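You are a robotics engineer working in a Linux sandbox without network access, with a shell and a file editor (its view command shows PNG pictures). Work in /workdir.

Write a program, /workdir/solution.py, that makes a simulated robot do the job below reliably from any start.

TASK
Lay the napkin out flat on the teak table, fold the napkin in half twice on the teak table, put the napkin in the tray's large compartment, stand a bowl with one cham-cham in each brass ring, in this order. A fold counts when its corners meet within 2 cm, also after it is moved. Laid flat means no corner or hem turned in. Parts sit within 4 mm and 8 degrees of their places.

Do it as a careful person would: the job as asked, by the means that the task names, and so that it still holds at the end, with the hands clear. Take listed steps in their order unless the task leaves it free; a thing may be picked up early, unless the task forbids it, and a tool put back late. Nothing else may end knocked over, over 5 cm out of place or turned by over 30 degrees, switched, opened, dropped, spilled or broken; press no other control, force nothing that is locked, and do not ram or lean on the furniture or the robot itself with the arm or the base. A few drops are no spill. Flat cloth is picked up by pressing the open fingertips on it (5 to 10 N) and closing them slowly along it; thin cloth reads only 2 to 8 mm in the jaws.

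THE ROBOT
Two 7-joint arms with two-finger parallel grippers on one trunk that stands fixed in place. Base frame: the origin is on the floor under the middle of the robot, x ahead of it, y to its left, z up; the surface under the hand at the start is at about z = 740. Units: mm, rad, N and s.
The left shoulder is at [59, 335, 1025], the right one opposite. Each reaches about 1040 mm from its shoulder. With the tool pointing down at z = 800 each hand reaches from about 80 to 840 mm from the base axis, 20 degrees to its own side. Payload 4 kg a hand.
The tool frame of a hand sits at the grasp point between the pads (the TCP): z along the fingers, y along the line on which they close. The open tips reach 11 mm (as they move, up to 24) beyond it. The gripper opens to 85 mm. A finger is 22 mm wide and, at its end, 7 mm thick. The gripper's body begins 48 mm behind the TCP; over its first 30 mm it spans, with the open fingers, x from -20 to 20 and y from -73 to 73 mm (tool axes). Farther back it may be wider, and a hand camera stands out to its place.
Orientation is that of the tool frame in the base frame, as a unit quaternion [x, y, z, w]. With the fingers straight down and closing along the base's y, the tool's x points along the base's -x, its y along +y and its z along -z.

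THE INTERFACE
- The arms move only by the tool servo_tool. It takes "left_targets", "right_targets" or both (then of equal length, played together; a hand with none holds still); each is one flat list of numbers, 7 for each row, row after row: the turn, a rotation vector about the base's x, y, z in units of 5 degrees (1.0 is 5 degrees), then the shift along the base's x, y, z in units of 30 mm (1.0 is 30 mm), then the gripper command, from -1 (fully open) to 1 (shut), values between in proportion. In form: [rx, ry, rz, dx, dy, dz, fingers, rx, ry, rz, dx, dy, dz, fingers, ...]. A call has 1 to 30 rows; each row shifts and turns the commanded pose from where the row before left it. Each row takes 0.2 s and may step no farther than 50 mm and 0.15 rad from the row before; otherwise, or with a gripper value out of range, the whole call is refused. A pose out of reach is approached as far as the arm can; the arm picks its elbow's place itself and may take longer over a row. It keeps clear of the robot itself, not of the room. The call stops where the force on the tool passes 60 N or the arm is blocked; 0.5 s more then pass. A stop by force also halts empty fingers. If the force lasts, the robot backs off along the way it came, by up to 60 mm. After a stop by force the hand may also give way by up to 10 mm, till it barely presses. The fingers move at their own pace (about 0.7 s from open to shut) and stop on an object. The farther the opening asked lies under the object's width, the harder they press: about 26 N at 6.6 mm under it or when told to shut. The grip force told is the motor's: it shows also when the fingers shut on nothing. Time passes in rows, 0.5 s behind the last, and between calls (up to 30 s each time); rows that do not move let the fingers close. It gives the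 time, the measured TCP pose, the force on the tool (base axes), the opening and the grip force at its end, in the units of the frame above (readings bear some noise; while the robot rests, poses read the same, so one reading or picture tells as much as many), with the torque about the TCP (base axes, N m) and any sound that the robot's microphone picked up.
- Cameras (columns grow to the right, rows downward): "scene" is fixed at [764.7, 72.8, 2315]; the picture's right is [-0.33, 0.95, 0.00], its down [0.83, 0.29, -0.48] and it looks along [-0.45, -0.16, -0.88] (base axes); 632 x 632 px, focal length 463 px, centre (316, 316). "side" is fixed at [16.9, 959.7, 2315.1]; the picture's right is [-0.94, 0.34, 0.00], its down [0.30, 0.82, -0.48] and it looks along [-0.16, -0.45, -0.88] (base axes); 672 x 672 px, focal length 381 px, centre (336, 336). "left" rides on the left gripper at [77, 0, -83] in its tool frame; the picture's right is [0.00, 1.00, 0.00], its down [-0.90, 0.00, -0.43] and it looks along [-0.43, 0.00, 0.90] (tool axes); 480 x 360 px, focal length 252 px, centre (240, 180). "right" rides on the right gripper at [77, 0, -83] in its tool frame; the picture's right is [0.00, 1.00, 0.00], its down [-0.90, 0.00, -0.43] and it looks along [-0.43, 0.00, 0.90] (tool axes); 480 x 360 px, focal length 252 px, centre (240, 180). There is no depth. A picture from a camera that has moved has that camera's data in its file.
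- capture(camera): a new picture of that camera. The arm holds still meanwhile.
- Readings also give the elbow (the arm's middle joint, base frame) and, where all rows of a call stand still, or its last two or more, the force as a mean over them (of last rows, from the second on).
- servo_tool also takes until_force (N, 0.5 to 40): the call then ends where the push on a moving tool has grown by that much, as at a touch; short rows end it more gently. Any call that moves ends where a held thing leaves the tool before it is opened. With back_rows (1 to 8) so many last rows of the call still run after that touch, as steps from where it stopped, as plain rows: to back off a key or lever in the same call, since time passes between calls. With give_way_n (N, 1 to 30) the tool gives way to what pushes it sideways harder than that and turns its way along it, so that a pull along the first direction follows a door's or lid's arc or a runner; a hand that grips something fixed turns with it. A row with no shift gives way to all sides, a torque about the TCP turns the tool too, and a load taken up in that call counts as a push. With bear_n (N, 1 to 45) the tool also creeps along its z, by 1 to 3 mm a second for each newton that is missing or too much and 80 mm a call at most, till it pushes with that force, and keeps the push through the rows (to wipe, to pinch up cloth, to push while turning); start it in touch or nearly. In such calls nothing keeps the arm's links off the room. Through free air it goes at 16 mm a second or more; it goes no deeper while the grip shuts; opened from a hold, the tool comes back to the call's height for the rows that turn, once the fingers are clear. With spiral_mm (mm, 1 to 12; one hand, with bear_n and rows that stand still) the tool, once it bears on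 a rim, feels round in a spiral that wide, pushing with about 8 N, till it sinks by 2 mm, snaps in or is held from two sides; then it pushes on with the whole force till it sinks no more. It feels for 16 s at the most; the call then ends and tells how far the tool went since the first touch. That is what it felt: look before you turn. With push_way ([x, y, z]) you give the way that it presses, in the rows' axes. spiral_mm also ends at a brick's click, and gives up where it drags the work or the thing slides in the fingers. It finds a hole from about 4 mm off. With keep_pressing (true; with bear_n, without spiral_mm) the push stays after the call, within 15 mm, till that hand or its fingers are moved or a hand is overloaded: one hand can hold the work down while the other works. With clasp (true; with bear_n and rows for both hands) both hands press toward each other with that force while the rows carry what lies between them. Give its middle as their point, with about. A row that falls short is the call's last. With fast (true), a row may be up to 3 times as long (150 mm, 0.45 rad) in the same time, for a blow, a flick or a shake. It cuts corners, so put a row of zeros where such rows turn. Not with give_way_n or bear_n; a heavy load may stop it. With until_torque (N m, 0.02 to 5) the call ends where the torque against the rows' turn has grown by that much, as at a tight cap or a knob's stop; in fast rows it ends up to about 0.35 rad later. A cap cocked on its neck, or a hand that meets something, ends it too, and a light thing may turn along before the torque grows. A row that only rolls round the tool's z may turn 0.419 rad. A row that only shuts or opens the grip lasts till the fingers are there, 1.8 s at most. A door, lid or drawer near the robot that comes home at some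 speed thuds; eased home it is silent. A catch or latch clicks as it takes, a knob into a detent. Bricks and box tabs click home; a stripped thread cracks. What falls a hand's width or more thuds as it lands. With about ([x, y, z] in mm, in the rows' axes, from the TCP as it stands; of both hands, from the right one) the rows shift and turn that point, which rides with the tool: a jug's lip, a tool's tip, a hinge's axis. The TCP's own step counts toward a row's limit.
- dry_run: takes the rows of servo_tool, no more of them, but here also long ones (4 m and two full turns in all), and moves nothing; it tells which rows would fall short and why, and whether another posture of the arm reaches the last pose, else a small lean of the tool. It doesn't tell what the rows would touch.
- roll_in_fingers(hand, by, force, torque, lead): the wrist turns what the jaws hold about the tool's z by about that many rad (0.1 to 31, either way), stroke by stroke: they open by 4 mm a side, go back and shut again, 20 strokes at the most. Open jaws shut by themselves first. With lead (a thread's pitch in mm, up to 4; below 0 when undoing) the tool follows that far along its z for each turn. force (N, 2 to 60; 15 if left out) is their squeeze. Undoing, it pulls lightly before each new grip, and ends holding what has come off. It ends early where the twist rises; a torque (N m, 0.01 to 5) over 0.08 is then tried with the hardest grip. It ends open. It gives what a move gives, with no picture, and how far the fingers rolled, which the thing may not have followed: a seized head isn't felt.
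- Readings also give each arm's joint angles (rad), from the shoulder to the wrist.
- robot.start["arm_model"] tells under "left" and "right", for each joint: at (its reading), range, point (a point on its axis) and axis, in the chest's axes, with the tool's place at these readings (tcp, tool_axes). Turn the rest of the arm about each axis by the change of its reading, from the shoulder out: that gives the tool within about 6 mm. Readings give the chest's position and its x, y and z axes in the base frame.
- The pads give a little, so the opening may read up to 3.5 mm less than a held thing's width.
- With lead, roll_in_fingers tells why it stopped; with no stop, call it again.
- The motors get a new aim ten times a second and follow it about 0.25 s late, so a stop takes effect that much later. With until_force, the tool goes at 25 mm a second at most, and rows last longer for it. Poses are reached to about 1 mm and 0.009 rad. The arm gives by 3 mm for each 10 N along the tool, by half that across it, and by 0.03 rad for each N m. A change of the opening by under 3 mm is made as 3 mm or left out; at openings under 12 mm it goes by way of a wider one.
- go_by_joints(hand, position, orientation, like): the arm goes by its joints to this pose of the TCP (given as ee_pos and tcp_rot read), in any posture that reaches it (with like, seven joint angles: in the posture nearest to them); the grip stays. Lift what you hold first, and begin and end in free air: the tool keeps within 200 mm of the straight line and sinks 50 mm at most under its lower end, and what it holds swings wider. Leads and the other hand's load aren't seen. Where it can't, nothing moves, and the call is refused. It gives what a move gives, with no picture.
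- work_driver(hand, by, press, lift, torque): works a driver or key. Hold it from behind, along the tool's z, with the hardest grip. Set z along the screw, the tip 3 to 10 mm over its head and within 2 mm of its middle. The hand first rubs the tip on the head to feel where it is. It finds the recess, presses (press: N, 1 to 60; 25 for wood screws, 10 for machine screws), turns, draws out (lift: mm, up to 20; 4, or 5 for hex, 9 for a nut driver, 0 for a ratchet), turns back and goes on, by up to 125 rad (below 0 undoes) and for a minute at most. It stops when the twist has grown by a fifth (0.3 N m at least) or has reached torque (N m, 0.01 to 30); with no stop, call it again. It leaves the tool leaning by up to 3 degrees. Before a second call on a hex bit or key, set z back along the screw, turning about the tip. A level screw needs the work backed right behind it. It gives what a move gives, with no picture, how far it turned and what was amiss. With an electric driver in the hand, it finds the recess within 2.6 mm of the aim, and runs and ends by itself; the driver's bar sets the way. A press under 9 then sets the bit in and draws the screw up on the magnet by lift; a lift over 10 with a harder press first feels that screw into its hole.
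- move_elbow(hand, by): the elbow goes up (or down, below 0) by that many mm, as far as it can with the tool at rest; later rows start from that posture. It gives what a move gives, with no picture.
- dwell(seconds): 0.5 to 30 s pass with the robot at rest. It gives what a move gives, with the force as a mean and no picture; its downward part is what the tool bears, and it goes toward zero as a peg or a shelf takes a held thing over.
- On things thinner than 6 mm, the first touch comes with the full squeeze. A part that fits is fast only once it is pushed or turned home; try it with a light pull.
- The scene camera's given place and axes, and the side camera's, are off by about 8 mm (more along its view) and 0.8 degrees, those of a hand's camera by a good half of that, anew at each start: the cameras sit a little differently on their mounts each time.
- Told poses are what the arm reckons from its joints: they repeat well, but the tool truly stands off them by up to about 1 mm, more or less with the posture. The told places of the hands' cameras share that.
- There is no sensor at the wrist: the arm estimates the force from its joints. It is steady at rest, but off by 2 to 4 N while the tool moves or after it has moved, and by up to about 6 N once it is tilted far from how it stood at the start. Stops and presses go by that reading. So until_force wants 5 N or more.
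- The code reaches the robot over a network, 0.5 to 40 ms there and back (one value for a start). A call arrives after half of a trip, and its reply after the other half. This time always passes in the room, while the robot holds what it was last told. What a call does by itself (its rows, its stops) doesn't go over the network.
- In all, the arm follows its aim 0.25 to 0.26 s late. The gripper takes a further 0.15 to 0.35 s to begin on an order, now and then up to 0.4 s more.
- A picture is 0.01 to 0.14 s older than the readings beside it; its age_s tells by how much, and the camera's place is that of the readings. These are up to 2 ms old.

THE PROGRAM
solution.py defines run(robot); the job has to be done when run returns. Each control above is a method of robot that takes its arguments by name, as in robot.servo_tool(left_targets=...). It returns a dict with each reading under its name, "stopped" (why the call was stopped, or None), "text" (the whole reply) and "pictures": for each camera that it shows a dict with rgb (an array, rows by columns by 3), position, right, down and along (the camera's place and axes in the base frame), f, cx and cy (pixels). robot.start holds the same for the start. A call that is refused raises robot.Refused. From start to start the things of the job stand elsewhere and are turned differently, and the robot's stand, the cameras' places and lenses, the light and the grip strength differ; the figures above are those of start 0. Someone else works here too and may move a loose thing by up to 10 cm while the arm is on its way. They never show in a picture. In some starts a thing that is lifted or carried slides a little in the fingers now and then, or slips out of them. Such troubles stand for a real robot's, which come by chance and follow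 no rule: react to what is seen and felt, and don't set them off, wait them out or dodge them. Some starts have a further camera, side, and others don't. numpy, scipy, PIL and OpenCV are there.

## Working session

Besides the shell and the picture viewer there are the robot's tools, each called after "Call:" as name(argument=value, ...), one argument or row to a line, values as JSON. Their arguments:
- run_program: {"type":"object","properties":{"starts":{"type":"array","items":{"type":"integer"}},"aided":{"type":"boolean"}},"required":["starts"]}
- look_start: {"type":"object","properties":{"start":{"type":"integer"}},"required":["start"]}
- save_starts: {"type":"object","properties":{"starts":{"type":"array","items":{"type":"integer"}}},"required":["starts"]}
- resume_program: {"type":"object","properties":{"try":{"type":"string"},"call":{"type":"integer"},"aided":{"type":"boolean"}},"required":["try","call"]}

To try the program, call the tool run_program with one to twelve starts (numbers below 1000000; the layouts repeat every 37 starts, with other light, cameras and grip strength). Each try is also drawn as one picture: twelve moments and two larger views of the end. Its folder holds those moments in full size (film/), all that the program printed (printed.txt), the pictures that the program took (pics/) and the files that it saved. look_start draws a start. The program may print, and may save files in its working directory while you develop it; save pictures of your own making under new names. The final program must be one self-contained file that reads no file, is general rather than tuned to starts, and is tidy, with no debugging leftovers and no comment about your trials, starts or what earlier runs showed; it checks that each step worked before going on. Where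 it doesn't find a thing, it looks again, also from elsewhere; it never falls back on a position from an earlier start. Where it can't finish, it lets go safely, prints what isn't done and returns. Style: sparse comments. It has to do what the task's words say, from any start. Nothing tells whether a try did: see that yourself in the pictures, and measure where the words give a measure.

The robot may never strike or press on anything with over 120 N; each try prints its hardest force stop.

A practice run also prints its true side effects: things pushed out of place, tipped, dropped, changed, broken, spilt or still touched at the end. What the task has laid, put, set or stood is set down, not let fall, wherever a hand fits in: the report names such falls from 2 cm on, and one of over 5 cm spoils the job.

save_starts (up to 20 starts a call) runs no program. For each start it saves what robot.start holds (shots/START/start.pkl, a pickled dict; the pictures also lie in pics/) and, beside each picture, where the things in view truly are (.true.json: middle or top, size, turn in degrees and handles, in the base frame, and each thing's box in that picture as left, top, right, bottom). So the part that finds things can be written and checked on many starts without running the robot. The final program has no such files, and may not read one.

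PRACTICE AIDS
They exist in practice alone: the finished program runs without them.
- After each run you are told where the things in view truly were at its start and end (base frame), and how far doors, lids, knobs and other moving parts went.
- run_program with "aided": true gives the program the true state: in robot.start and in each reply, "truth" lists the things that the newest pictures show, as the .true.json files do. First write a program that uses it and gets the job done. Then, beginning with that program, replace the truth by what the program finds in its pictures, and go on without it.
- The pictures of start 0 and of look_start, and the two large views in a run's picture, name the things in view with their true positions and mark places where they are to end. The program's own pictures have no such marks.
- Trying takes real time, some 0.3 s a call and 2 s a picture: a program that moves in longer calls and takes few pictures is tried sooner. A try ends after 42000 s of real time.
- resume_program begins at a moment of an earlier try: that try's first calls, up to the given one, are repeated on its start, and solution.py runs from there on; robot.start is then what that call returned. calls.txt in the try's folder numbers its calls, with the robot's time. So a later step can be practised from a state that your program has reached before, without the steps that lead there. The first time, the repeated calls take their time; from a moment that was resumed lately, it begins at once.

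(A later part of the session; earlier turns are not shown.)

View /workdir/dev/t.png

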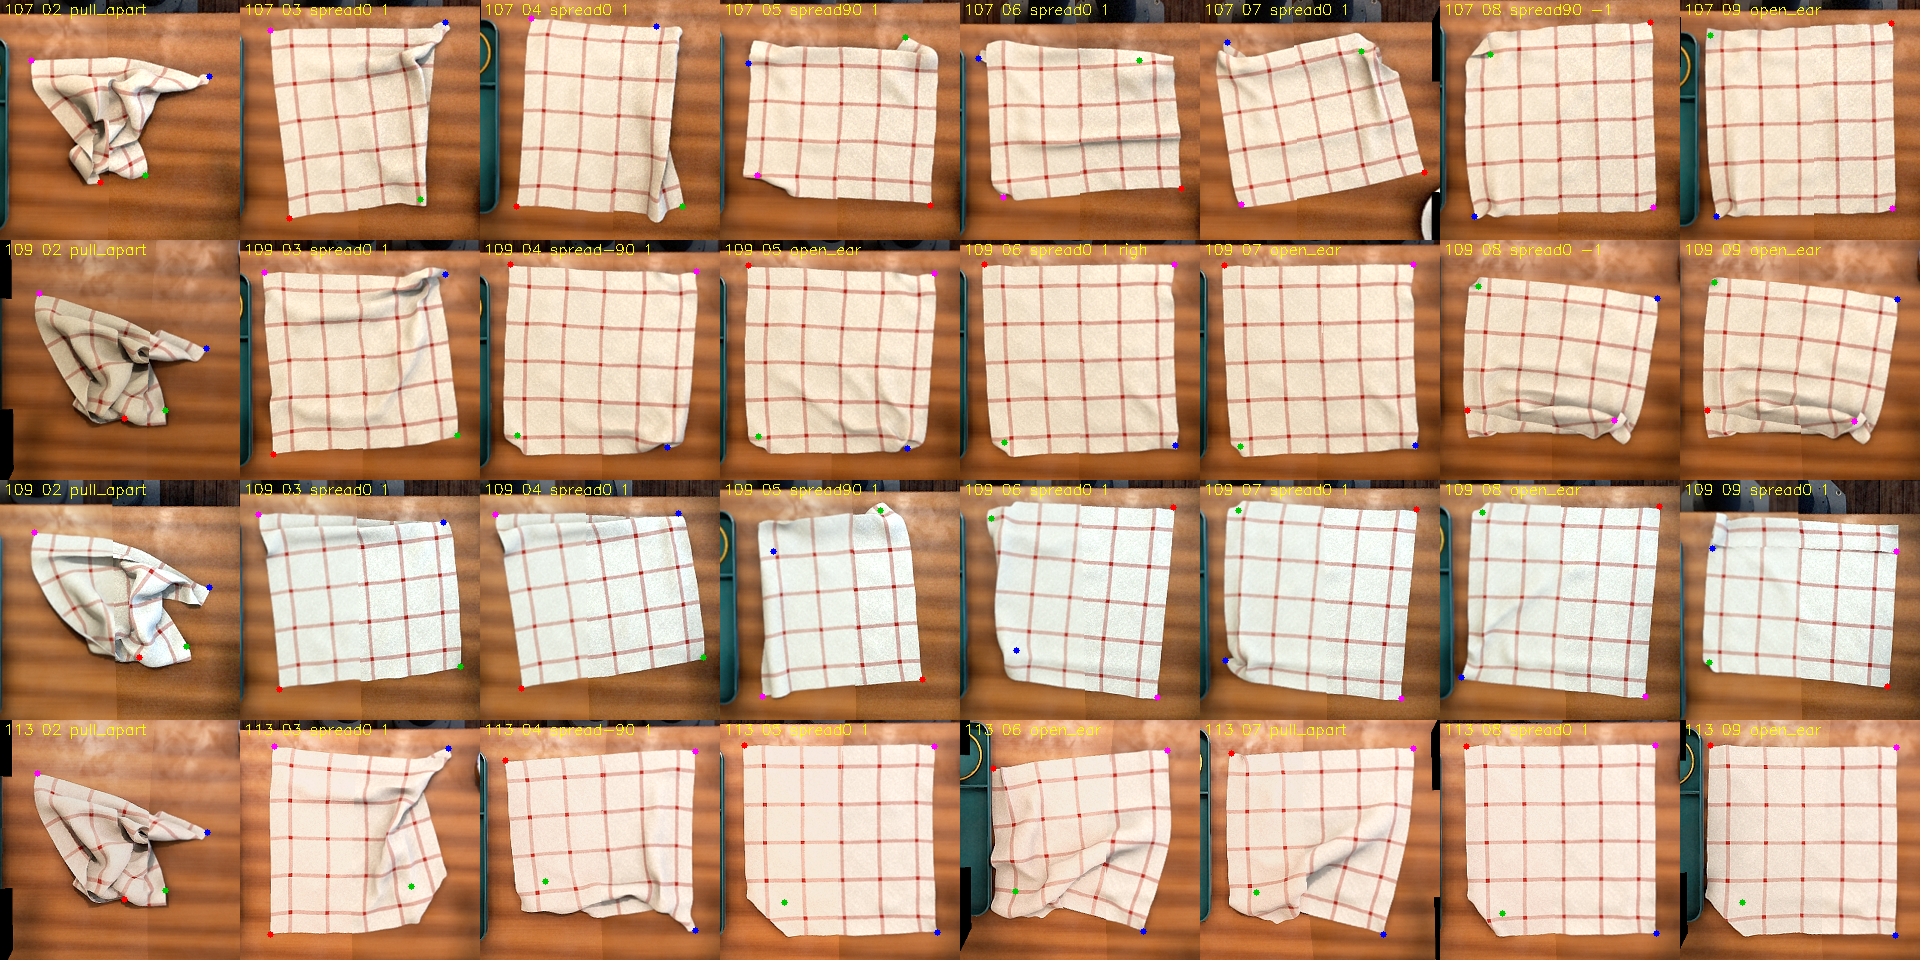

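```bash
cd /workdir; cat dev/final.sh; wc -l dev/p*.py; cat dev/p4.py
```

```text
#!/bin/bash
cd /workdir; cat dev/p1.py dev/p2.py dev/p3.py dev/p4.py > solution.py; python3 -m py_compile solution.py && wc -l solution.py; python3 -m pyflakes solution.py 2>/dev/null
   451 dev/p1.py
   392 dev/p1_065.py
   417 dev/p1_071.py
   421 dev/p1_076.py
   433 dev/p1_085.py
   430 dev/p1_089.py
   436 dev/p1_100.py
   443 dev/p1_106.py
   443 dev/p1_111.py
   451 dev/p1_115.py
   455 dev/p1_122.py
   359 dev/p1n.py
   189 dev/p2.py
   186 dev/p2_111.py
   365 dev/p3.py
   633 dev/p4.py
   293 dev/p4_020.py
   310 dev/p4_028.py
   382 dev/p4_033.py
   403 dev/p4_047.py
   427 dev/p4_048.py
   431 dev/p4_058.py
   447 dev/p4_065.py
   478 dev/p4_071.py
   517 dev/p4_076.py
   514 dev/p4_085.py
   526 dev/p4_089.py
   546 dev/p4_093.py
   548 dev/p4_095.py
   577 dev/p4_100.py
   578 dev/p4_106.py
   581 dev/p4_111.py
   620 dev/p4_115.py
   628 dev/p4_122.py
   623 dev/p4_123.py
    13 dev/pv.py
 15946 total


# ---------------------------------------------------------------- the napkin

def raised(poses, by, width=None, **pace):
    return dict({hand: changed(p, z=p[2] + by, width=width) for hand, p in poses.items()}, **pace)


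def lowest(p):
    """The pose, raised so that the lowest edge of the fingertips is at its height."""
    tilt = abs(tool_frame(p)[1].as_matrix()[2, :2])
    return changed(p, z=p[2] + tilt @ (FINGER / 2, p[6] / 2 + 7))


def upright(hand, p):
    """The pose, leaning further only so that neither fingertip rises above the other."""
    return lowest(leaned(hand, p, way(p[3]), 2 * max(0, int(20 - norm(p[4:6]) / 2))))


def first_possible(plan, options):
    for option in options[:-1]:
        with contextlib.suppress(Trouble):
            return plan(*option)
    return plan(*options[-1])


class Hold:
    """The hands that hold the napkin, moved as one."""

    def __init__(self, grips):
        self.centre = np.mean([p[:2] for p in grips.values()], 0)
        self.grips = {hand: changed(p, -self.centre) for hand, p in grips.items()}

    def but(self, wider=0.0, turn=0.0, splay=0.0, lean=(0, 0)):
        """The same hold, with the hands farther apart, turned, leaning toward their own sides, or leaning alike."""
        spin = np.array([way(turn), way(turn + 90)])
        return Hold({hand: pose((p[:2] + wider * unit(p[:2])) @ spin, 0, p[3] + turn, 0, p[4:6] @ spin - (0, SIDE[hand] * splay) + lean)
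                     for hand, p in self.grips.items()})

    def at(self, xy, height, width=0, step=30):
        leg = {'step': step}
        for hand, p in self.grips.items():
            p = changed(p, xy, CLOTH + height, width)
            p[3] = nearest(yaws(hand, p, p[3], 5), p[3])
            leg[hand] = lowest(leaned(hand, p))
            if height < 10:
                with contextlib.suppress(Trouble):
                    leg[hand] = upright(hand, p)
        return leg

    def laying(self, end, ahead, hanging, brush, low):
        """Legs that brush the hanging edge along the table, so that it trails, and lay the rest after it."""
        curve = ((0.85, hanging - 20), (0.62, 0.72 * hanging), (0.42, 0.54 * hanging), (0.26, 0.33 * hanging), (0.15, 0.15 * hanging))
        return [self.at(end - (0.85 * hanging + 15 + brush) * ahead, hanging + 14),
                *(self.at(end - (left * hanging + 15) * ahead, height, step=22) for left, height in curve),
                self.at(end - 15 * ahead, low, step=14), self.at(end, low, step=9)]

    def tipping(self, end, ahead):
        """Legs that let a crease go and tip it over."""
        return [dict(self.at(end + 12 * ahead, 13, 24), rows=2), {}, {}, self.at(end + 43 * ahead, 14, 24, step=12),
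                self.at(end + 43 * ahead, 60, 24)]

    def creasing(self, end, ahead):
        """Legs that press a tipped crease down."""
        return [self.at(end + 6 * ahead, 40), {}, {}, self.at(end + 6 * ahead, 20, step=10), self.at(end + 16 * ahead, 1, step=6),
                {'rows': 4}, self.at(end + 16 * ahead, 50, step=20)]

    def ploughing(self, pin, ahead, clearances, opening=OPEN):
        """Poses in which one fingertip stays on a spot while the other moves ahead, a little above the cloth."""
        widths = np.linspace(14, opening, int(opening / 4.7) - 2)
        leans = np.degrees(np.arcsin(np.interp(widths, (14, 45, OPEN), clearances) / (widths + 7)))
        legs = [self.but(lean=lean * ahead).at(pin + width / 2 * ahead, 2, width) for width, lean in zip(widths, leans)]
        return [{hand: leg[hand] for hand in self.grips} for leg in legs]

    def releasing(self, end, ahead, drag):
        """Legs that set the pinches down, draw the corners out of them, and slide on until the cloth behind is smooth."""
        wide = self.but(wider=26)
        return [self.at(end, -1.5, step=7), {}, *(self.but(wider=width / 2).at(end, -1.5, width) for width in range(7, 43, 7)), {}, {},
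                wide.at(end, -1.5, 42, step=4), wide.at(end + drag * ahead, -1.5, 42, step=8), {}, wide.at(end + drag * ahead, 60, 42)]


def by_corners(half, hands=HANDS):
    return Hold({hand: pose((0, half * SIDE[hand]), 0, 180 * SIDE[hand], 0) for hand in hands})


class Folder:
    """Spreads, folds and stows the napkin."""

    def __init__(self, scene, server):
        self.scene, self.arms, self.server = scene, scene.arms, server
        self.pushed = self.pulls = self.straight = self.misses = self.eared = self.refolds = 0
        self.folded, self.stroked, self.axes, self.deeper = False, False, np.eye(2), 0.0

    @property
    def front(self):
        """Where the near hem of the flat napkin is to lie."""
        return max(self.scene.table[0, 0] + 35, min(300, self.scene.table[1, 0] - 470))

    def room(self, centre, radius):
        """How wide a lane a dish leaves for the napkin beside the tray."""
        beside = self.front - 40 - radius < centre[0] < self.front + NAPKIN + 60 + radius
        return centre[1] - radius - self.scene.tray[1, 1] if beside else np.inf

    @property
    def lane(self):
        return self.scene.tray[1, 1] + min(LANE + 25, *(self.room(*dish) for dish in self.scene.dishes())) / 2

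    @property
    def middle(self):
        return np.array([self.front + NAPKIN / 2, self.lane])

    @property
    def compartment(self):
        low, high = self.scene.tray
        return np.array([high[0] - (high[1] - low[1]) / 2, (low[1] + high[1]) / 2])

    @property
    def rim(self):
        """The middle of the large compartment's rim on the lane's side."""
        return np.array([self.compartment[0], self.scene.tray[1, 1]])

    def clear_lane(self):
        """Tells whether anything had to be moved."""
        scene, moved = self.scene, False
        for index, bowl in enumerate(scene.bowls):
            if self.room(bowl, BOWL_RADIUS) < LANE - 12:
                hand = nearer_hand(bowl + (0, 200))
                spot = scene.free_spot(bowl, [hand], bowl, scene.tray[1, 1] + LANE + 15 + BOWL_RADIUS)
                self.server.move_bowl(hand, index, spot)
                moved = True
        by = min(LANE - self.room(scene.plate, PLATE_RADIUS), 40 - self.pushed)
        if by > 12:
            self.server.push_plate(by)
            self.pushed, moved = self.pushed + by, True
        return moved

    def grip(self, hand, spot, yaw, width, lean=(0, 0)):
        """A pose with both fingertips on the cloth, clear of the dishes and the tray's walls."""
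        tips = [spot + side * (width / 2 + 4) * way(yaw + 90) for side in (1, -1)]
        if not all(self.scene.free(tip, 11) for tip in tips) or not any(abs(turn - yaw) < 1 for turn in yaws(hand, spot, yaw, 360)):
            raise Trouble('the fingers have no room')
        p = pose(spot, CLOTH + self.scene.floor(spot) - TABLE, yaw, width, lean)
        return upright(hand, p) if width else lowest(leaned(hand, p, most=30))

    def hover(self, grips, splay=0):
        self.arms.travel({hand: leaned(hand, changed(grip, z=CLEAR) - (0, 0, 0, 0, 0, SIDE[hand] * splay, 0)) for hand, grip in grips.items()})

    def below(self, hand, grip):
        return Plan([self.arms.look(hand, past_fingers=True)], CLOTH, grip, 120, 0.5)

    def centred(self, hand, grip):
        """The grip, shifted so that the stripe below the hand runs midway between the fingers."""
        return changed(grip, self.below(hand, grip).stripe(grip[:2], way(grip[3] + 90)) - grip[:2])

    def inset(self, hand, grip, *insets):
        """The grip, shifted so that it lies by these vectors inside the edges that its own camera sees."""
        plan = self.below(hand, grip)
        return changed(grip, sum(plan.edge(grip[:2] - inset, unit(inset)) + inset - grip[:2] for inset in insets))

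    def press(self, grips, force):
        """Sets the fingertips on the cloth; gives the poses at which they bear with this force."""
        arms = self.arms
        pressed = {hand: changed(grip, z=grip[2] - 0.33 * force) for hand, grip in grips.items()}
        arms.move(raised(pressed, 28), rest=2)
        unloaded = {hand: arms.force(hand)[2] for hand in grips}
        arms.move(raised(pressed, 6, step=12), pressed, rest=2)
        for hand in grips:
            missing = force - (arms.force(hand)[2] - unloaded[hand])
            pressed[hand] = changed(pressed[hand], z=pressed[hand][2] - np.clip(0.3 * missing, -4, 2) * (abs(missing) > 2))
        return pressed

    def pinch(self, grips, still=None, slant=0, lift=25):
        """Presses the open fingertips on the cloth and closes them along it. Still tells on which side a tip stays put."""
        arms, pressed = self.arms, self.press(grips, PRESS)
        opening = max(grip[6] for grip in grips.values())
        legs = [{hand: changed(p, done * opening / 2 * still[hand] if still else 0, width=(1 - done) * opening)
                 for hand, p in pressed.items()} for done in np.linspace(0, 1, int(opening / 6.5) + 1)]
        arms.move(*legs, rest=2)
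        for eased in (0, 1, 2):
            if max(arms.width(hand) for hand in grips) > 3.2:
                arms.move(raised(legs[-1], eased), rest=2)
        lifts = [{hand: changed(p, by * slant, p[2] + by) for hand, p in legs[-1].items()} for by in (8, lift)]
        with contextlib.suppress(Trouble):
            arms.move(dict(lifts[0], step=9), rest=1)
        self.check_hold(grips)
        arms.move(dict(lifts[1], step=10))

    def check_hold(self, hands):
        if min(map(self.arms.width, hands)) < 1.0:
            raise Trouble('the fingers do not hold the cloth')

    def hems(self, cloth):
        """Pairs of tips for the two hands, those most like the ends of the near hem first. With each goes 1, or -1 for a far hem."""
        pairs = []
        for (first, second), near in itertools.product(itertools.permutations(cloth.corners, 2), (1, -1)):
            chord, arc = first.place - second.place, near * (second.index - first.index) % len(cloth.outline)
            if 110 < norm(chord) < NAPKIN + 25 and chord[1] > 0.2 * norm(chord) and arc < 0.55 * len(cloth.outline):
                cost = abs(arc - NAPKIN) / 150 + 0.8 * (1 - unit(chord)[1]) + 0.001 * (first.place + second.place)[0] - 0.25 * near
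                pairs.append((cost - first.likeness - second.likeness, {'left': first, 'right': second}, near))
        return [pair[1:] for pair in sorted(pairs, key=lambda pair: pair[0])]

    def corner_grip(self, hand, tip, yaw, near=1):
        """A pinch that closes along the hem from this tip toward the other hand."""
        side = heading(tip.inward) + 45 * SIDE[hand] * near
        spot = tip.place + 14 * way(side) + FIRST_STRIPE * way(side - 90 * SIDE[hand] * near)
        return self.grip(hand, spot + np.clip(0.4 * (70 - tip.angle), 0, 14) * tip.inward, yaw, PINCH)

    def corner_grips(self, tips, near=1):
        """Pinches for two tips, or None where the hands cannot make them."""
        square = heading(tips['left'].place - tips['right'].place) - 90
        askew = {hand: wrapped(heading(near * tip.inward) + 45 * SIDE[hand] * near - square) for hand, tip in tips.items()}
        for most in (40, 25):
            with contextlib.suppress(Trouble):
                grips = {hand: self.corner_grip(hand, tip, square + np.clip(askew[hand], -most, most) + 180 * SIDE[hand], near)
                         for hand, tip in tips.items()}
                if (max(map(abs, askew.values())) < most + 20 and gap_between(*grips.values()) > 30
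                        and max(map(foremost, grips.values())) < self.arms.wall):
                    return grips

    def pinch_corners(self, grips):
        self.hover(grips)
        self.pinch(grips, {hand: way(grip[3] + 90 * SIDE[hand]) for hand, grip in grips.items()})

    def pulling(self, tips):
        """Where shut fingers start and end that slide two tips apart, or None where the hands cannot do it."""
        scene, starts, ends = self.scene, {}, {}
        along = unit(unit(tips['left'].place - tips['right'].place) + (0, 0.5))
        half = (NAPKIN / 2 - 12) * along
        middle = (tips['left'].place + tips['right'].place) / 2 + 12 * left_of(along)
        middle = np.array([np.clip(middle[0], scene.table[0, 0] + 40 + abs(half[0]), self.front + 220),
                           np.clip(middle[1], self.lane - 145 + half[1], self.lane + 145 - half[1])])
        with contextlib.suppress(Trouble):
            for hand, tip in tips.items():
                spots = [tip.place + depth * tip.inward for depth in (14, 24, 34, 44)]
                spot = next((spot for spot in spots if scene.free(spot, 16)), spots[0])
                turn = wrapped(heading(along) - 90 - 45 * SIDE[hand] - heading(tip.inward))
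                end = middle + SIDE[hand] * half + spot - spots[0]
                yaw = nearest(yaws(hand, end, heading(tip.inward) + turn + 90, 180), 210 * SIDE[hand])
                starts[hand] = self.grip(hand, spot, nearest(yaws(hand, spot, yaw - turn, 5), yaw - turn), 0)
                ends[hand] = self.grip(hand, end, yaw, 0)
            if gap_between(*starts.values()) > 8:
                return starts, ends

    def pull_apart(self, starts, ends):
        self.hover(starts)
        pressed = self.press(starts, 6)
        ends = {hand: changed(ends[hand], z=ends[hand][2] + pressed[hand][2] - starts[hand][2]) for hand in HANDS}
        self.arms.move(pressed, dict(ends, step=9), {}, raised(ends, 30, step=15))

    def stretch(self, half, xy, height):
        """Takes the hands apart until the cloth between them is just taut."""
        pulls = []
        while half < NAPKIN / 2 - 8:
            if pulls or self.arms.force('right')[1] - self.arms.force('left')[1] < 12:
                half += 4
                self.arms.move(by_corners(half).at(xy, height))
            self.check_hold(HANDS)
            pulls.append((self.arms.force('right')[1] - self.arms.force('left')[1]) / 2)
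            tension = pulls[-1] - min(2.2, np.median(pulls[:-1] or [2.2]))
            if tension > 2.3:
                return by_corners(half + (0.6 - tension) / 1.2)
< truncated lines 302-420 >
...         return self.spread(grips, 0, near, nearer_hand(ears[0][0] - cloth.centre))
                    return self.turn_over(grips, near)
                self.pulls, self.straight = 0, self.straight + 1 if clean and self.straight < 2 else 0
                return self.spread(grips, 0 if self.straight else 90 * SIDE[max(HANDS, key=lambda hand: tips[hand].likeness)], near)
        self.pulls = 0
        self.toss(cloth)

    def attempt(self, step, cloth):
        """Takes a step, recovers if need be, and looks at what came of it."""
        try:
            step(cloth)
            self.misses = 0
        except Trouble as trouble:
            self.misses += 1
            recover(self, trouble)
        return self.scene.look_at_napkin()

    def lay_flat(self):
        self.scene.survey()
        cloth = self.scene.look_at_napkin(None if self.clear_lane() else self.scene.shots[-2:])
        for _ in range(22):
            off = cloth.centre - self.middle
            if cloth.lies_flat() and off[0] < 50 and abs(off[1]) < 40 and abs(cloth.skew()) < 20 and self.misses < 3:
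                return cloth
            cloth = self.attempt(self.open_up, cloth)
            if self.clear_lane():
                cloth = self.scene.look_at_napkin()
        raise Trouble('the napkin does not lie flat')

    def fold_first(self, cloth):
        """Lifts the napkin by its middle and lays the halves down together, so that the lower one stands out at the near end."""
        near_right, far_right, far_left, near_left = cloth.quadrangle()
        along, far = unit(far_right + far_left - near_right - near_left), nearer_hand(cloth.centre)
        near = OTHER[far]
        spots = {near: (near_right + near_left) / 2 + 15 * along, far: (far_right + far_left) / 2 - 15 * along}
        grips = {hand: self.grip(hand, spot, heading(along) + 180 * SIDE[hand], PINCH) for hand, spot in spots.items()}
        if grips[far][4] > max(grips[near][4], 1):
            grips[near] = self.grip(near, spots[near], grips[near][3], PINCH, grips[far][4:6] + 2 * along)
        self.hover(grips, splay=10)
        grips = {hand: self.centred(hand, grip) for hand, grip in grips.items()}
        hold, ahead = Hold(grips), way(-90 if cloth.shear() > 0 else 90)
        middle = np.array([max(self.front, 320) + NAPKIN / 2, self.rim[1] + 164])
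        if abs(middle[1]) + 86 > 0.9 * (middle[0] - 140):
            ahead = way(-90 * np.sign(middle[1]))
        end, behind = middle + 86 * ahead, nearer_hand(-ahead)
        strain = norm(end + hold.grips[behind][:2] - SHOULDER[behind][:2]) - 705
        saved, back = np.clip(strain, 0, 45), np.interp(strain, (60, 90), (10, 2))
        end -= saved * ahead
        splay = np.clip(abs(end[1]) / 20 - 4, 6, 11)
        apart = hold.but(splay=np.clip(max(abs(hold.centre[1]), abs(middle[1])) / 10, 12, 24))
        trailing = hold.but(turn=-heading(along), splay=splay, lean=-(splay + back) * ahead)
        courses = [hold.laying(end - 4 * ahead, ahead, HALF_HANGING, 95 - saved, 3) for hold in (apart.but(turn=-heading(along)), trailing)]
        legs = [dict(first, **{hand: first[hand] + done * (last[hand] - first[hand]) for hand in HANDS})
                for first, last, done in zip(*courses, (0, 0, 0.4, 0.8, 1, 1, 1, 1))]
        self.pinch(grips, lift=12)
        self.folded, self.scene.napkin, self.axes = True, end - 60 * ahead, np.array([-ahead, way(0)])
        self.arms.move(apart.at(hold.centre, 35, step=12), apart.at(hold.centre, HALF_HANGING + 28, step=20),
                       raised({hand: legs[0][hand] for hand in HANDS}, 14, step=20), {'rows': 4}, *legs)
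        self.arms.move(trailing.at(end, 12, step=6), *trailing.tipping(end, ahead))
        self.arms.move(*trailing.creasing(end, ahead))

    def landing(self, hold, end, along, sides):
        """The hold, its place and its way for laying the held end on the far end, as the hands' cameras see that now."""
        shifts, aims = {}, hold.at(end, 8)
        for hand in HANDS:
            plan, hem = self.below(hand, aims[hand]), aims[hand][:2] + (PLEAT + 8) * along
            beside = hem - 24 * along - sides[hand]
            shifts[hand] = plan.edge(hem - 8 * along, -along, 28) - hem + plan.edge(beside, unit(sides[hand]), 28) - beside
        apart = norm(hold.grips['left'][:2] - hold.grips['right'][:2])
        turn = np.clip(0.6 * np.degrees((shifts['right'] - shifts['left']) @ along / apart), -6, 6)
        turned, hand = hold.but(turn=turn), nearer_hand(self.axes[0])
        end = end + shifts[hand] + (hold.grips[hand] - turned.grips[hand])[:2] + self.axes[0]
        return turned, end, way(heading(along) + turn)

    def fold_second(self, cloth):
        """Takes the near end by both layers and turns it over onto the far end."""
        near_right, far_right, far_left, near_left = cloth.quadrangle()
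        along, half = unit(far_left + far_right - near_left - near_right), PLEAT / 2
        sides = {hand: -((25 + 12 * bool(self.misses)) * SIDE[hand] + 5 * self.axes[0, 1]) * left_of(along) for hand in HANDS}
        grips = {hand: self.grip(hand, corner + sides[hand] + (half + 2) * along, heading(along) + 270 * SIDE[hand], PLEAT, 5 * unit(sides[hand]))
                 for hand, corner in zip(HANDS, (near_left, near_right))}
        self.hover(grips)
        grips = {hand: self.inset(hand, grip, sides[hand], (half + 2) * along) for hand, grip in grips.items()}
        hold, reach = Hold(grips), NAPKIN - 2 * PLEAT
        end = hold.centre + (half + reach) * along
        arc = [hold.at(end - left * reach * along, height, step=14) for left, height in ((0.79, 40), (0.65, 60), (0.48, 68), (0.3, 58))]
        self.pinch(grips, dict.fromkeys(HANDS, along), slant=0.5 * along)
        if min(map(self.arms.width, HANDS)) < 2.15 and not self.misses:
            self.arms.move(hold.at(hold.centre + half * along, 4, step=8))
            raise Trouble('the fingers hold one layer only')
        self.scene.napkin = cloth.centre + NAPKIN / 4 * along
        self.arms.move(*arc, rest=2)
        hold, end, along = self.landing(hold, end, along, sides)
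        self.arms.move(hold.at(end - 17 * along, 38, step=14), hold.at(end - 5 * along, 18, step=10), hold.at(end, 7, step=8))
        self.let_pleats_go(hold, end, along)
        self.open_hems(hold, end, along)

    def open_hems(self, hold, end, along):
        for pin, clearances in ((-54, (1.5, 2, 4)), (-36, (1.5, 2.5, 8)), (-12, (2, 5, 8))):
            self.plough(hold.but(wider=8).ploughing(end + pin * along + 2 * self.axes[0], along, clearances))

    def let_pleats_go(self, hold, end, along):
        self.arms.move(dict(hold.at(end, 7, 30), rows=2), {}, {}, hold.at(end, 29, 30, 8), hold.at(end + 45 * along, 29, 30, 9),
                       hold.at(end + 45 * along, 55, 30, 20))

    def plough(self, poses):
        """Strokes turned-in hems open while a fingertip of the same hand pins the cloth behind them."""
        self.arms.move(raised(poses[0], 50))
        pressed = self.press(poses[0], 8)
        poses = [{hand: changed(p, z=p[2] + pressed[hand][2] - poses[0][hand][2]) for hand, p in step.items()} for step in poses]
        self.arms.move(*poses, rest=2)
        with contextlib.suppress(Trouble):
            self.arms.move(raised(poses[-1], 40, step=20))

    def smooth(self, cloth):
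        """Wipes the top layer from the crease toward its free corner, with a touch that is barely felt at first."""
        corners, self.axes = cloth.square(self.axes)
        (crease, across), most = self.axes, 27 if inside(self.scene.tray, cloth.centre) else 42
        spot, stroke = corners[1] - 38 * crease + 80 * across, np.clip(1.2 * cloth.shortfall(self.axes)[1] + 12, 22, most)
        hand = min(HANDS, key=lambda hand: norm(spot - SHOULDER[hand][:2]))
        start = self.grip(hand, spot, nearest(yaws(hand, spot, heading(across), 180), 180 * SIDE[hand]), 0, -12 * across)
        start[2] -= self.deeper
        end = changed(start, stroke * across, z=start[2] + 0.8)
        self.hover({hand: start})
        self.arms.move(raised({hand: start}, 30), rest=2)
        self.arms.move(raised({hand: start}, 3, step=10), {}, {hand: end, 'step': 5}, raised({hand: end}, 30, step=15))

    def slide(self, cloth, place):
        """Turns and slides the folded napkin under two fingertips, until its second crease lies at this place and faces right."""
        corners, axes = cloth.square(self.axes)
        spot, end = corners[:2].mean(0) + 34 * axes[1], place + (0, 34)
        turn = wrapped(90 - heading(axes[1]))
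        hand = min(HANDS, key=lambda hand: max(norm(place - SHOULDER[hand][:2]) for place in (spot, end)))
        yaw = nearest(yaws(hand, spot, heading(axes[1]), 180), {'left': 270, 'right': -90}[hand] - turn)
        start, stop = self.grip(hand, spot, yaw, 70), self.grip(hand, end, yaw + turn, 70)
        self.hover({hand: start})
        pressed = self.press({hand: start}, 5)[hand]
        path = [self.grip(hand, spot + done * (end - spot), yaw + done * turn, 70) for done in np.linspace(0, 1, 9)]
        self.scene.napkin, self.axes = end + (0, 45), axes @ [way(turn), way(turn + 90)]
        self.arms.move(*({hand: changed(p, z=p[2] + pressed[2] - start[2]), 'step': 10} for p in path), rest=1)
        with contextlib.suppress(Trouble):
            self.arms.move(raised({hand: stop}, 30, step=15))

    def align(self, cloth):
        self.slide(cloth, self.rim + (0, 47))

    def make_room(self, cloth):
        self.slide(cloth, self.compartment - (0, 91))

    def centre(self, cloth):
        corners, axes = cloth.square(self.axes)
        self.slide(cloth, self.compartment - axes @ (corners.mean(0) - corners[:2].mean(0)) @ np.diag([np.sign(axes[0, 0]), 1]))

    def stow(self, cloth):
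        """Gathers all layers at the second crease while the other hand pins the free edges, and draws the napkin over the rim."""
        corners, (crease, across) = cloth.square(self.axes)
        inset = (GATHER / 2 - 11) * across
        grip = self.grip('right', corners[:2].mean(0) + inset, heading(across) - 270, GATHER, (3 + 2 * min(self.misses, 2)) * across)
        pin = self.grip('left', corners[2:].mean(0) + 22 * crease - 15 * across, heading(across) + 180, 70, -16 * across)
        self.hover({'right': grip, 'left': pin})
        grip = self.inset('right', grip, inset)
        pinned = self.press({'left': pin}, 8)
        self.pinch({'right': grip}, {'right': across})
        with contextlib.suppress(Trouble):
            self.arms.move(raised(pinned, 30))
        self.arms.move(raised(pinned, 60), {'left': leaned('left', changed(pin, 120 * across, CLEAR))})
        self.scene.napkin, self.axes = self.compartment, np.diag([np.sign(crease[0]), 1])
        hold, end = by_corners(0, ['right']), self.compartment - (0, 101 - GATHER)
        self.arms.move(hold.at((end[0], self.rim[1]), 42, step=12), hold.at(end + (0, 30), 36, step=16), hold.at(end, 12, step=10))
        self.arms.move(dict(hold.at(end - (0, GATHER / 2 - 7), 12, GATHER - 14), rows=4), {}, {}, hold.at(end - (0, GATHER / 2 - 7), 70, GATHER - 14))

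    def stowed(self, cloth):
        return cloth.quartered() and abs(cloth.outline - self.compartment).max() < 108

    def advance(self, step, cloth, before, after):
        """Repeats a step for as long as it leaves the napkin as it was."""
        for _ in range(3):
            cloth = self.attempt(step, cloth)
            if not after(cloth) and not before(cloth):
                cloth = self.scene.look_at_napkin(self.scene.look_pair(cloth.centre - (70, 0), 130, 400))
            if after(cloth):
                return cloth
            if not before(cloth):
                break
        raise Trouble('the napkin does not lie as it should')

    def tidy(self, cloth, *allowed):
        """Smooths the top layer while it falls short by more than is allowed. That shifts the whole napkin, too."""
        for least in allowed:
            if not cloth.quartered() or cloth.shortfall(self.axes)[1] < least:
                break
            if inside(self.scene.tray, cloth.centre) and cloth.outline[:, 1].max() > self.rim[1] - 18:
                cloth = self.attempt(self.make_room, cloth)
            before, cloth = cloth, self.attempt(self.smooth, cloth)
            if norm(cloth.centre - before.centre) < 4:
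                self.deeper = min(self.deeper + 0.5, 1.5)
        return cloth

    def check_corners(self, apart):
        """Has the napkin folded anew, as long as there are tries left for that."""
        if apart and self.refolds < TRIES - 2:
            self.refolds += 1
            raise Trouble('the corners of the napkin do not meet')
        return not apart

    def fold_and_stow(self):
        cloth = self.advance(self.fold_first, self.lay_flat(), Cloth.lies_flat, Cloth.halved)
        cloth = self.advance(self.fold_second, cloth, Cloth.halved, Cloth.quartered)
        self.scene.survey()
        cloth = self.attempt(self.align, self.scene.look_at_napkin(self.scene.shots[-2:]))
        cloth = self.tidy(cloth, 0, 7, 10, 13)
        meet = self.check_corners(max(cloth.shortfall(self.axes)) > 17)
        cloth = self.advance(self.stow, cloth, lambda cloth: cloth.quartered() and not inside(self.scene.tray, cloth.centre), self.stowed)
        cloth = self.tidy(cloth, 11, 12, 12, 13, 14, 15)
        for _ in range(2):
            corners, axes = cloth.square(self.axes)
            if norm(corners.mean(0) - self.compartment) > 4 or abs(heading(axes[1]) - 90) > 5:
                cloth = self.attempt(self.centre, cloth)
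        if not self.stowed(cloth):
            raise Trouble('the napkin does not lie in the compartment')
        if not self.check_corners(max(cloth.shortfall(self.axes)) > 21) or not meet:
            print('Not done: the corners of the napkin may not meet')


def recover(folder, trouble):
    """Sets down what the hands hold and opens them."""
    print('Trying again:', trouble)
    arms = folder.arms
    for step in (folder.server.put_back, folder.let_go):
        with contextlib.suppress(Trouble):
            step()
    for hand in HANDS:
        with contextlib.suppress(Trouble):
            p = arms.pose[hand]
            if p[6] < OPEN:
                arms.move({hand: changed(p, z=p[2] + 3, width=min(OPEN, max(p[6], arms.width(hand) + 12, 34))), 'rows': 2}, rest=2)


def run(robot):
    scene = Scene(Arms(robot))
    server = Server(scene)
    folder = Folder(scene, server)
    for job, tries, name in ((folder.fold_and_stow, TRIES, 'the napkin is not folded twice and in the tray'),
                             (server.serve, 8, 'the bowls are not in the rings with a cham-cham each')):
        for _ in range(tries):
            try:
                job()
                break
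            except Trouble as trouble:
                recover(folder, trouble)
        else:
            print('Not done:', name)
    with contextlib.suppress(Trouble):
        scene.arms.travel({})
```

```bash
cd /workdir; sed -n 298,424p dev/p4.py
```

```text
        """Strokes a corner open that is turned in on top."""
        pin, opening = fold - (depth + 24) * ahead, min(OPEN, 2 * depth + 38)
        while opening > 36 and not self.scene.free(pin + (opening + 4) * ahead, 12):
            opening -= 3
        hand = min(HANDS, key=lambda hand: norm(fold - SHOULDER[hand][:2]))
        hold = Hold({hand: pose((0, 0), 0, nearest(yaws(hand, pin, heading(ahead) + 90, 180), 180 * SIDE[hand]), 0)})
        poses = hold.ploughing(pin, ahead, (1.5, 2, 3), opening)
        self.hover(poses[0])
        self.plough(poses)

    def open_ears(self, cloth, ears):
        for fold, out in ears:
            self.open_ear(fold, unit(unit(out) + 0.8 * unit(fold - cloth.centre)), norm(out))

    def turn_over(self, grips, near):
        """Lays the napkin on its other face, where the corners that were turned under can be stroked open."""
        self.spread(grips, 0, -near)
        for _ in range(2):
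            cloth = self.scene.look_at_napkin()
            ears = [(fold, out) for fold, out in cloth.ears(0.75) if near * (fold - cloth.centre)[0] < 0]
            if not ears:
                return
            self.open_ears(cloth, ears)

    def toss(self, cloth):
        """Takes the napkin by its best tip and draws it out, so that it lies in a new way."""
        options = []
        for tip, hand in itertools.product(cloth.corners, HANDS):
            for yaw in yaws(hand, tip.place, heading(tip.inward) + 225 * SIDE[hand], 360):
                with contextlib.suppress(Trouble):
                    options.append((abs(abs(yaw) - 180) / 900 - tip.likeness - tip.pattern, {hand: self.corner_grip(hand, tip, yaw)}))
        options = [grips for _, grips in sorted(options, key=lambda option: option[0])]
        for hand, yaw in itertools.product(HANDS, (180, 90)):
            with contextlib.suppress(Trouble):
                options.append({hand: self.grip(hand, cloth.centre, yaw * SIDE[hand], PINCH)})
        if not options:
            raise Trouble('the napkin offers no place to pinch')
        grips = options[self.misses % len(options)]
        self.pinch_corners(grips)
        self.draw_out(*grips)

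    def draw_out(self, hand):
        """Drags the napkin aslant by one tip, so that a hem from it trails toward the other hand."""
        hold, ahead = by_corners(0, [hand]), way(180 - 38 * SIDE[hand])
        end = np.array([self.front + 40, self.lane + 105 * SIDE[hand]])
        self.scene.napkin = self.middle + (50, 0)
        self.arms.move({OTHER[hand]: aside(OTHER[hand]), hand: leaned(hand, changed(self.arms.pose[hand], z=CLOTH + 250))})
        self.arms.move(*first_possible(hold.laying, [(end, ahead, hanging, 60, 4) for hanging in (330, 250, 170)]), *hold.releasing(end, ahead, 10))

    def let_go(self):
        """Lays down cloth that is still held up."""
        arms = self.arms
        hands = [hand for hand, p in arms.pose.items() if p[6] < 1 and arms.width(hand) > 0.6 and p[2] > CLOTH + 40]
        if len(hands) == 1:
            self.draw_out(*hands)
        elif hands:
            self.scene.napkin = self.middle
            hold = Hold(arms.pose).but(splay=5)
            arms.move(hold.at(self.middle + (40, 0), arms.pose['left'][2] - CLOTH), hold.at(self.middle - (60, 0), 14))

    def open_up(self, cloth):
        """Takes one step toward a flat napkin. A hem hangs straight below a true corner, and the next hang is by that hem."""
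        stacked = self.folded and cloth.area < 0.33 * NAPKIN ** 2 and cloth.length() < 270
        ears, hems = cloth.ears(), self.hems(cloth)
        self.stroked = bool(ears) and not self.stroked
        if self.stroked:
            return self.open_ears(cloth, ears)
        if ears:
            hems.sort(key=lambda hem: not all(tip.open for tip in hem[0].values()))
        for tips, near in hems[self.misses:6] if self.misses < 3 and not stacked else ():
            grips, pull = self.corner_grips(tips, near), near > 0 and self.pulling(tips)
            chord = norm(tips['left'].place - tips['right'].place)
            heaped = cloth.area < 0.5 * NAPKIN ** 2 and chord < 280 and not self.folded
            if pull and self.pulls < (heaped if grips else 2 - self.folded):
                self.pulls += 1
                return self.pull_apart(*pull)
            if grips:
                clean = all(tip.clean for tip in tips.values()) or chord > 296 and min(tip.square for tip in tips.values()) > 0.65
                clean &= near > 0
                if ears and all(tip.open for tip in tips.values()):
                    self.pulls, self.eared = 0, self.eared + 1
                    if self.eared % 2 and near > 0:
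                        return self.spread(grips, 0, near, nearer_hand(ears[0][0] - cloth.centre))
                    return self.turn_over(grips, near)
                self.pulls, self.straight = 0, self.straight + 1 if clean and self.straight < 2 else 0
                return self.spread(grips, 0 if self.straight else 90 * SIDE[max(HANDS, key=lambda hand: tips[hand].likeness)], near)
        self.pulls = 0
        self.toss(cloth)

    def attempt(self, step, cloth):
        """Takes a step, recovers if need be, and looks at what came of it."""
        try:
            step(cloth)
            self.misses = 0
        except Trouble as trouble:
            self.misses += 1
            recover(self, trouble)
        return self.scene.look_at_napkin()

    def lay_flat(self):
        self.scene.survey()
        cloth = self.scene.look_at_napkin(None if self.clear_lane() else self.scene.shots[-2:])
        for _ in range(22):
            off = cloth.centre - self.middle
            if cloth.lies_flat() and off[0] < 50 and abs(off[1]) < 40 and abs(cloth.skew()) < 20 and self.misses < 3:
                return cloth
            cloth = self.attempt(self.open_up, cloth)
            if self.clear_lane():
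                cloth = self.scene.look_at_napkin()
        raise Trouble('the napkin does not lie flat')

    def fold_first(self, cloth):
        """Lifts the napkin by its middle and lays the halves down together, so that the lower one stands out at the near end."""
        near_right, far_right, far_left, near_left = cloth.quadrangle()
        along, far = unit(far_right + far_left - near_right - near_left), nearer_hand(cloth.centre)
        near = OTHER[far]
        spots = {near: (near_right + near_left) / 2 + 15 * along, far: (far_right + far_left) / 2 - 15 * along}
        grips = {hand: self.grip(hand, spot, heading(along) + 180 * SIDE[hand], PINCH) for hand, spot in spots.items()}
        if grips[far][4] > max(grips[near][4], 1):
            grips[near] = self.grip(near, spots[near], grips[near][3], PINCH, grips[far][4:6] + 2 * along)
        self.hover(grips, splay=10)
        grips = {hand: self.centred(hand, grip) for hand, grip in grips.items()}
        hold, ahead = Hold(grips), way(-90 if cloth.shear() > 0 else 90)
        middle = np.array([max(self.front, 320) + NAPKIN / 2, self.rim[1] + 164])
        if abs(middle[1]) + 86 > 0.9 * (middle[0] - 140):
            ahead = way(-90 * np.sign(middle[1]))
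        end, behind = middle + 86 * ahead, nearer_hand(-ahead)
```

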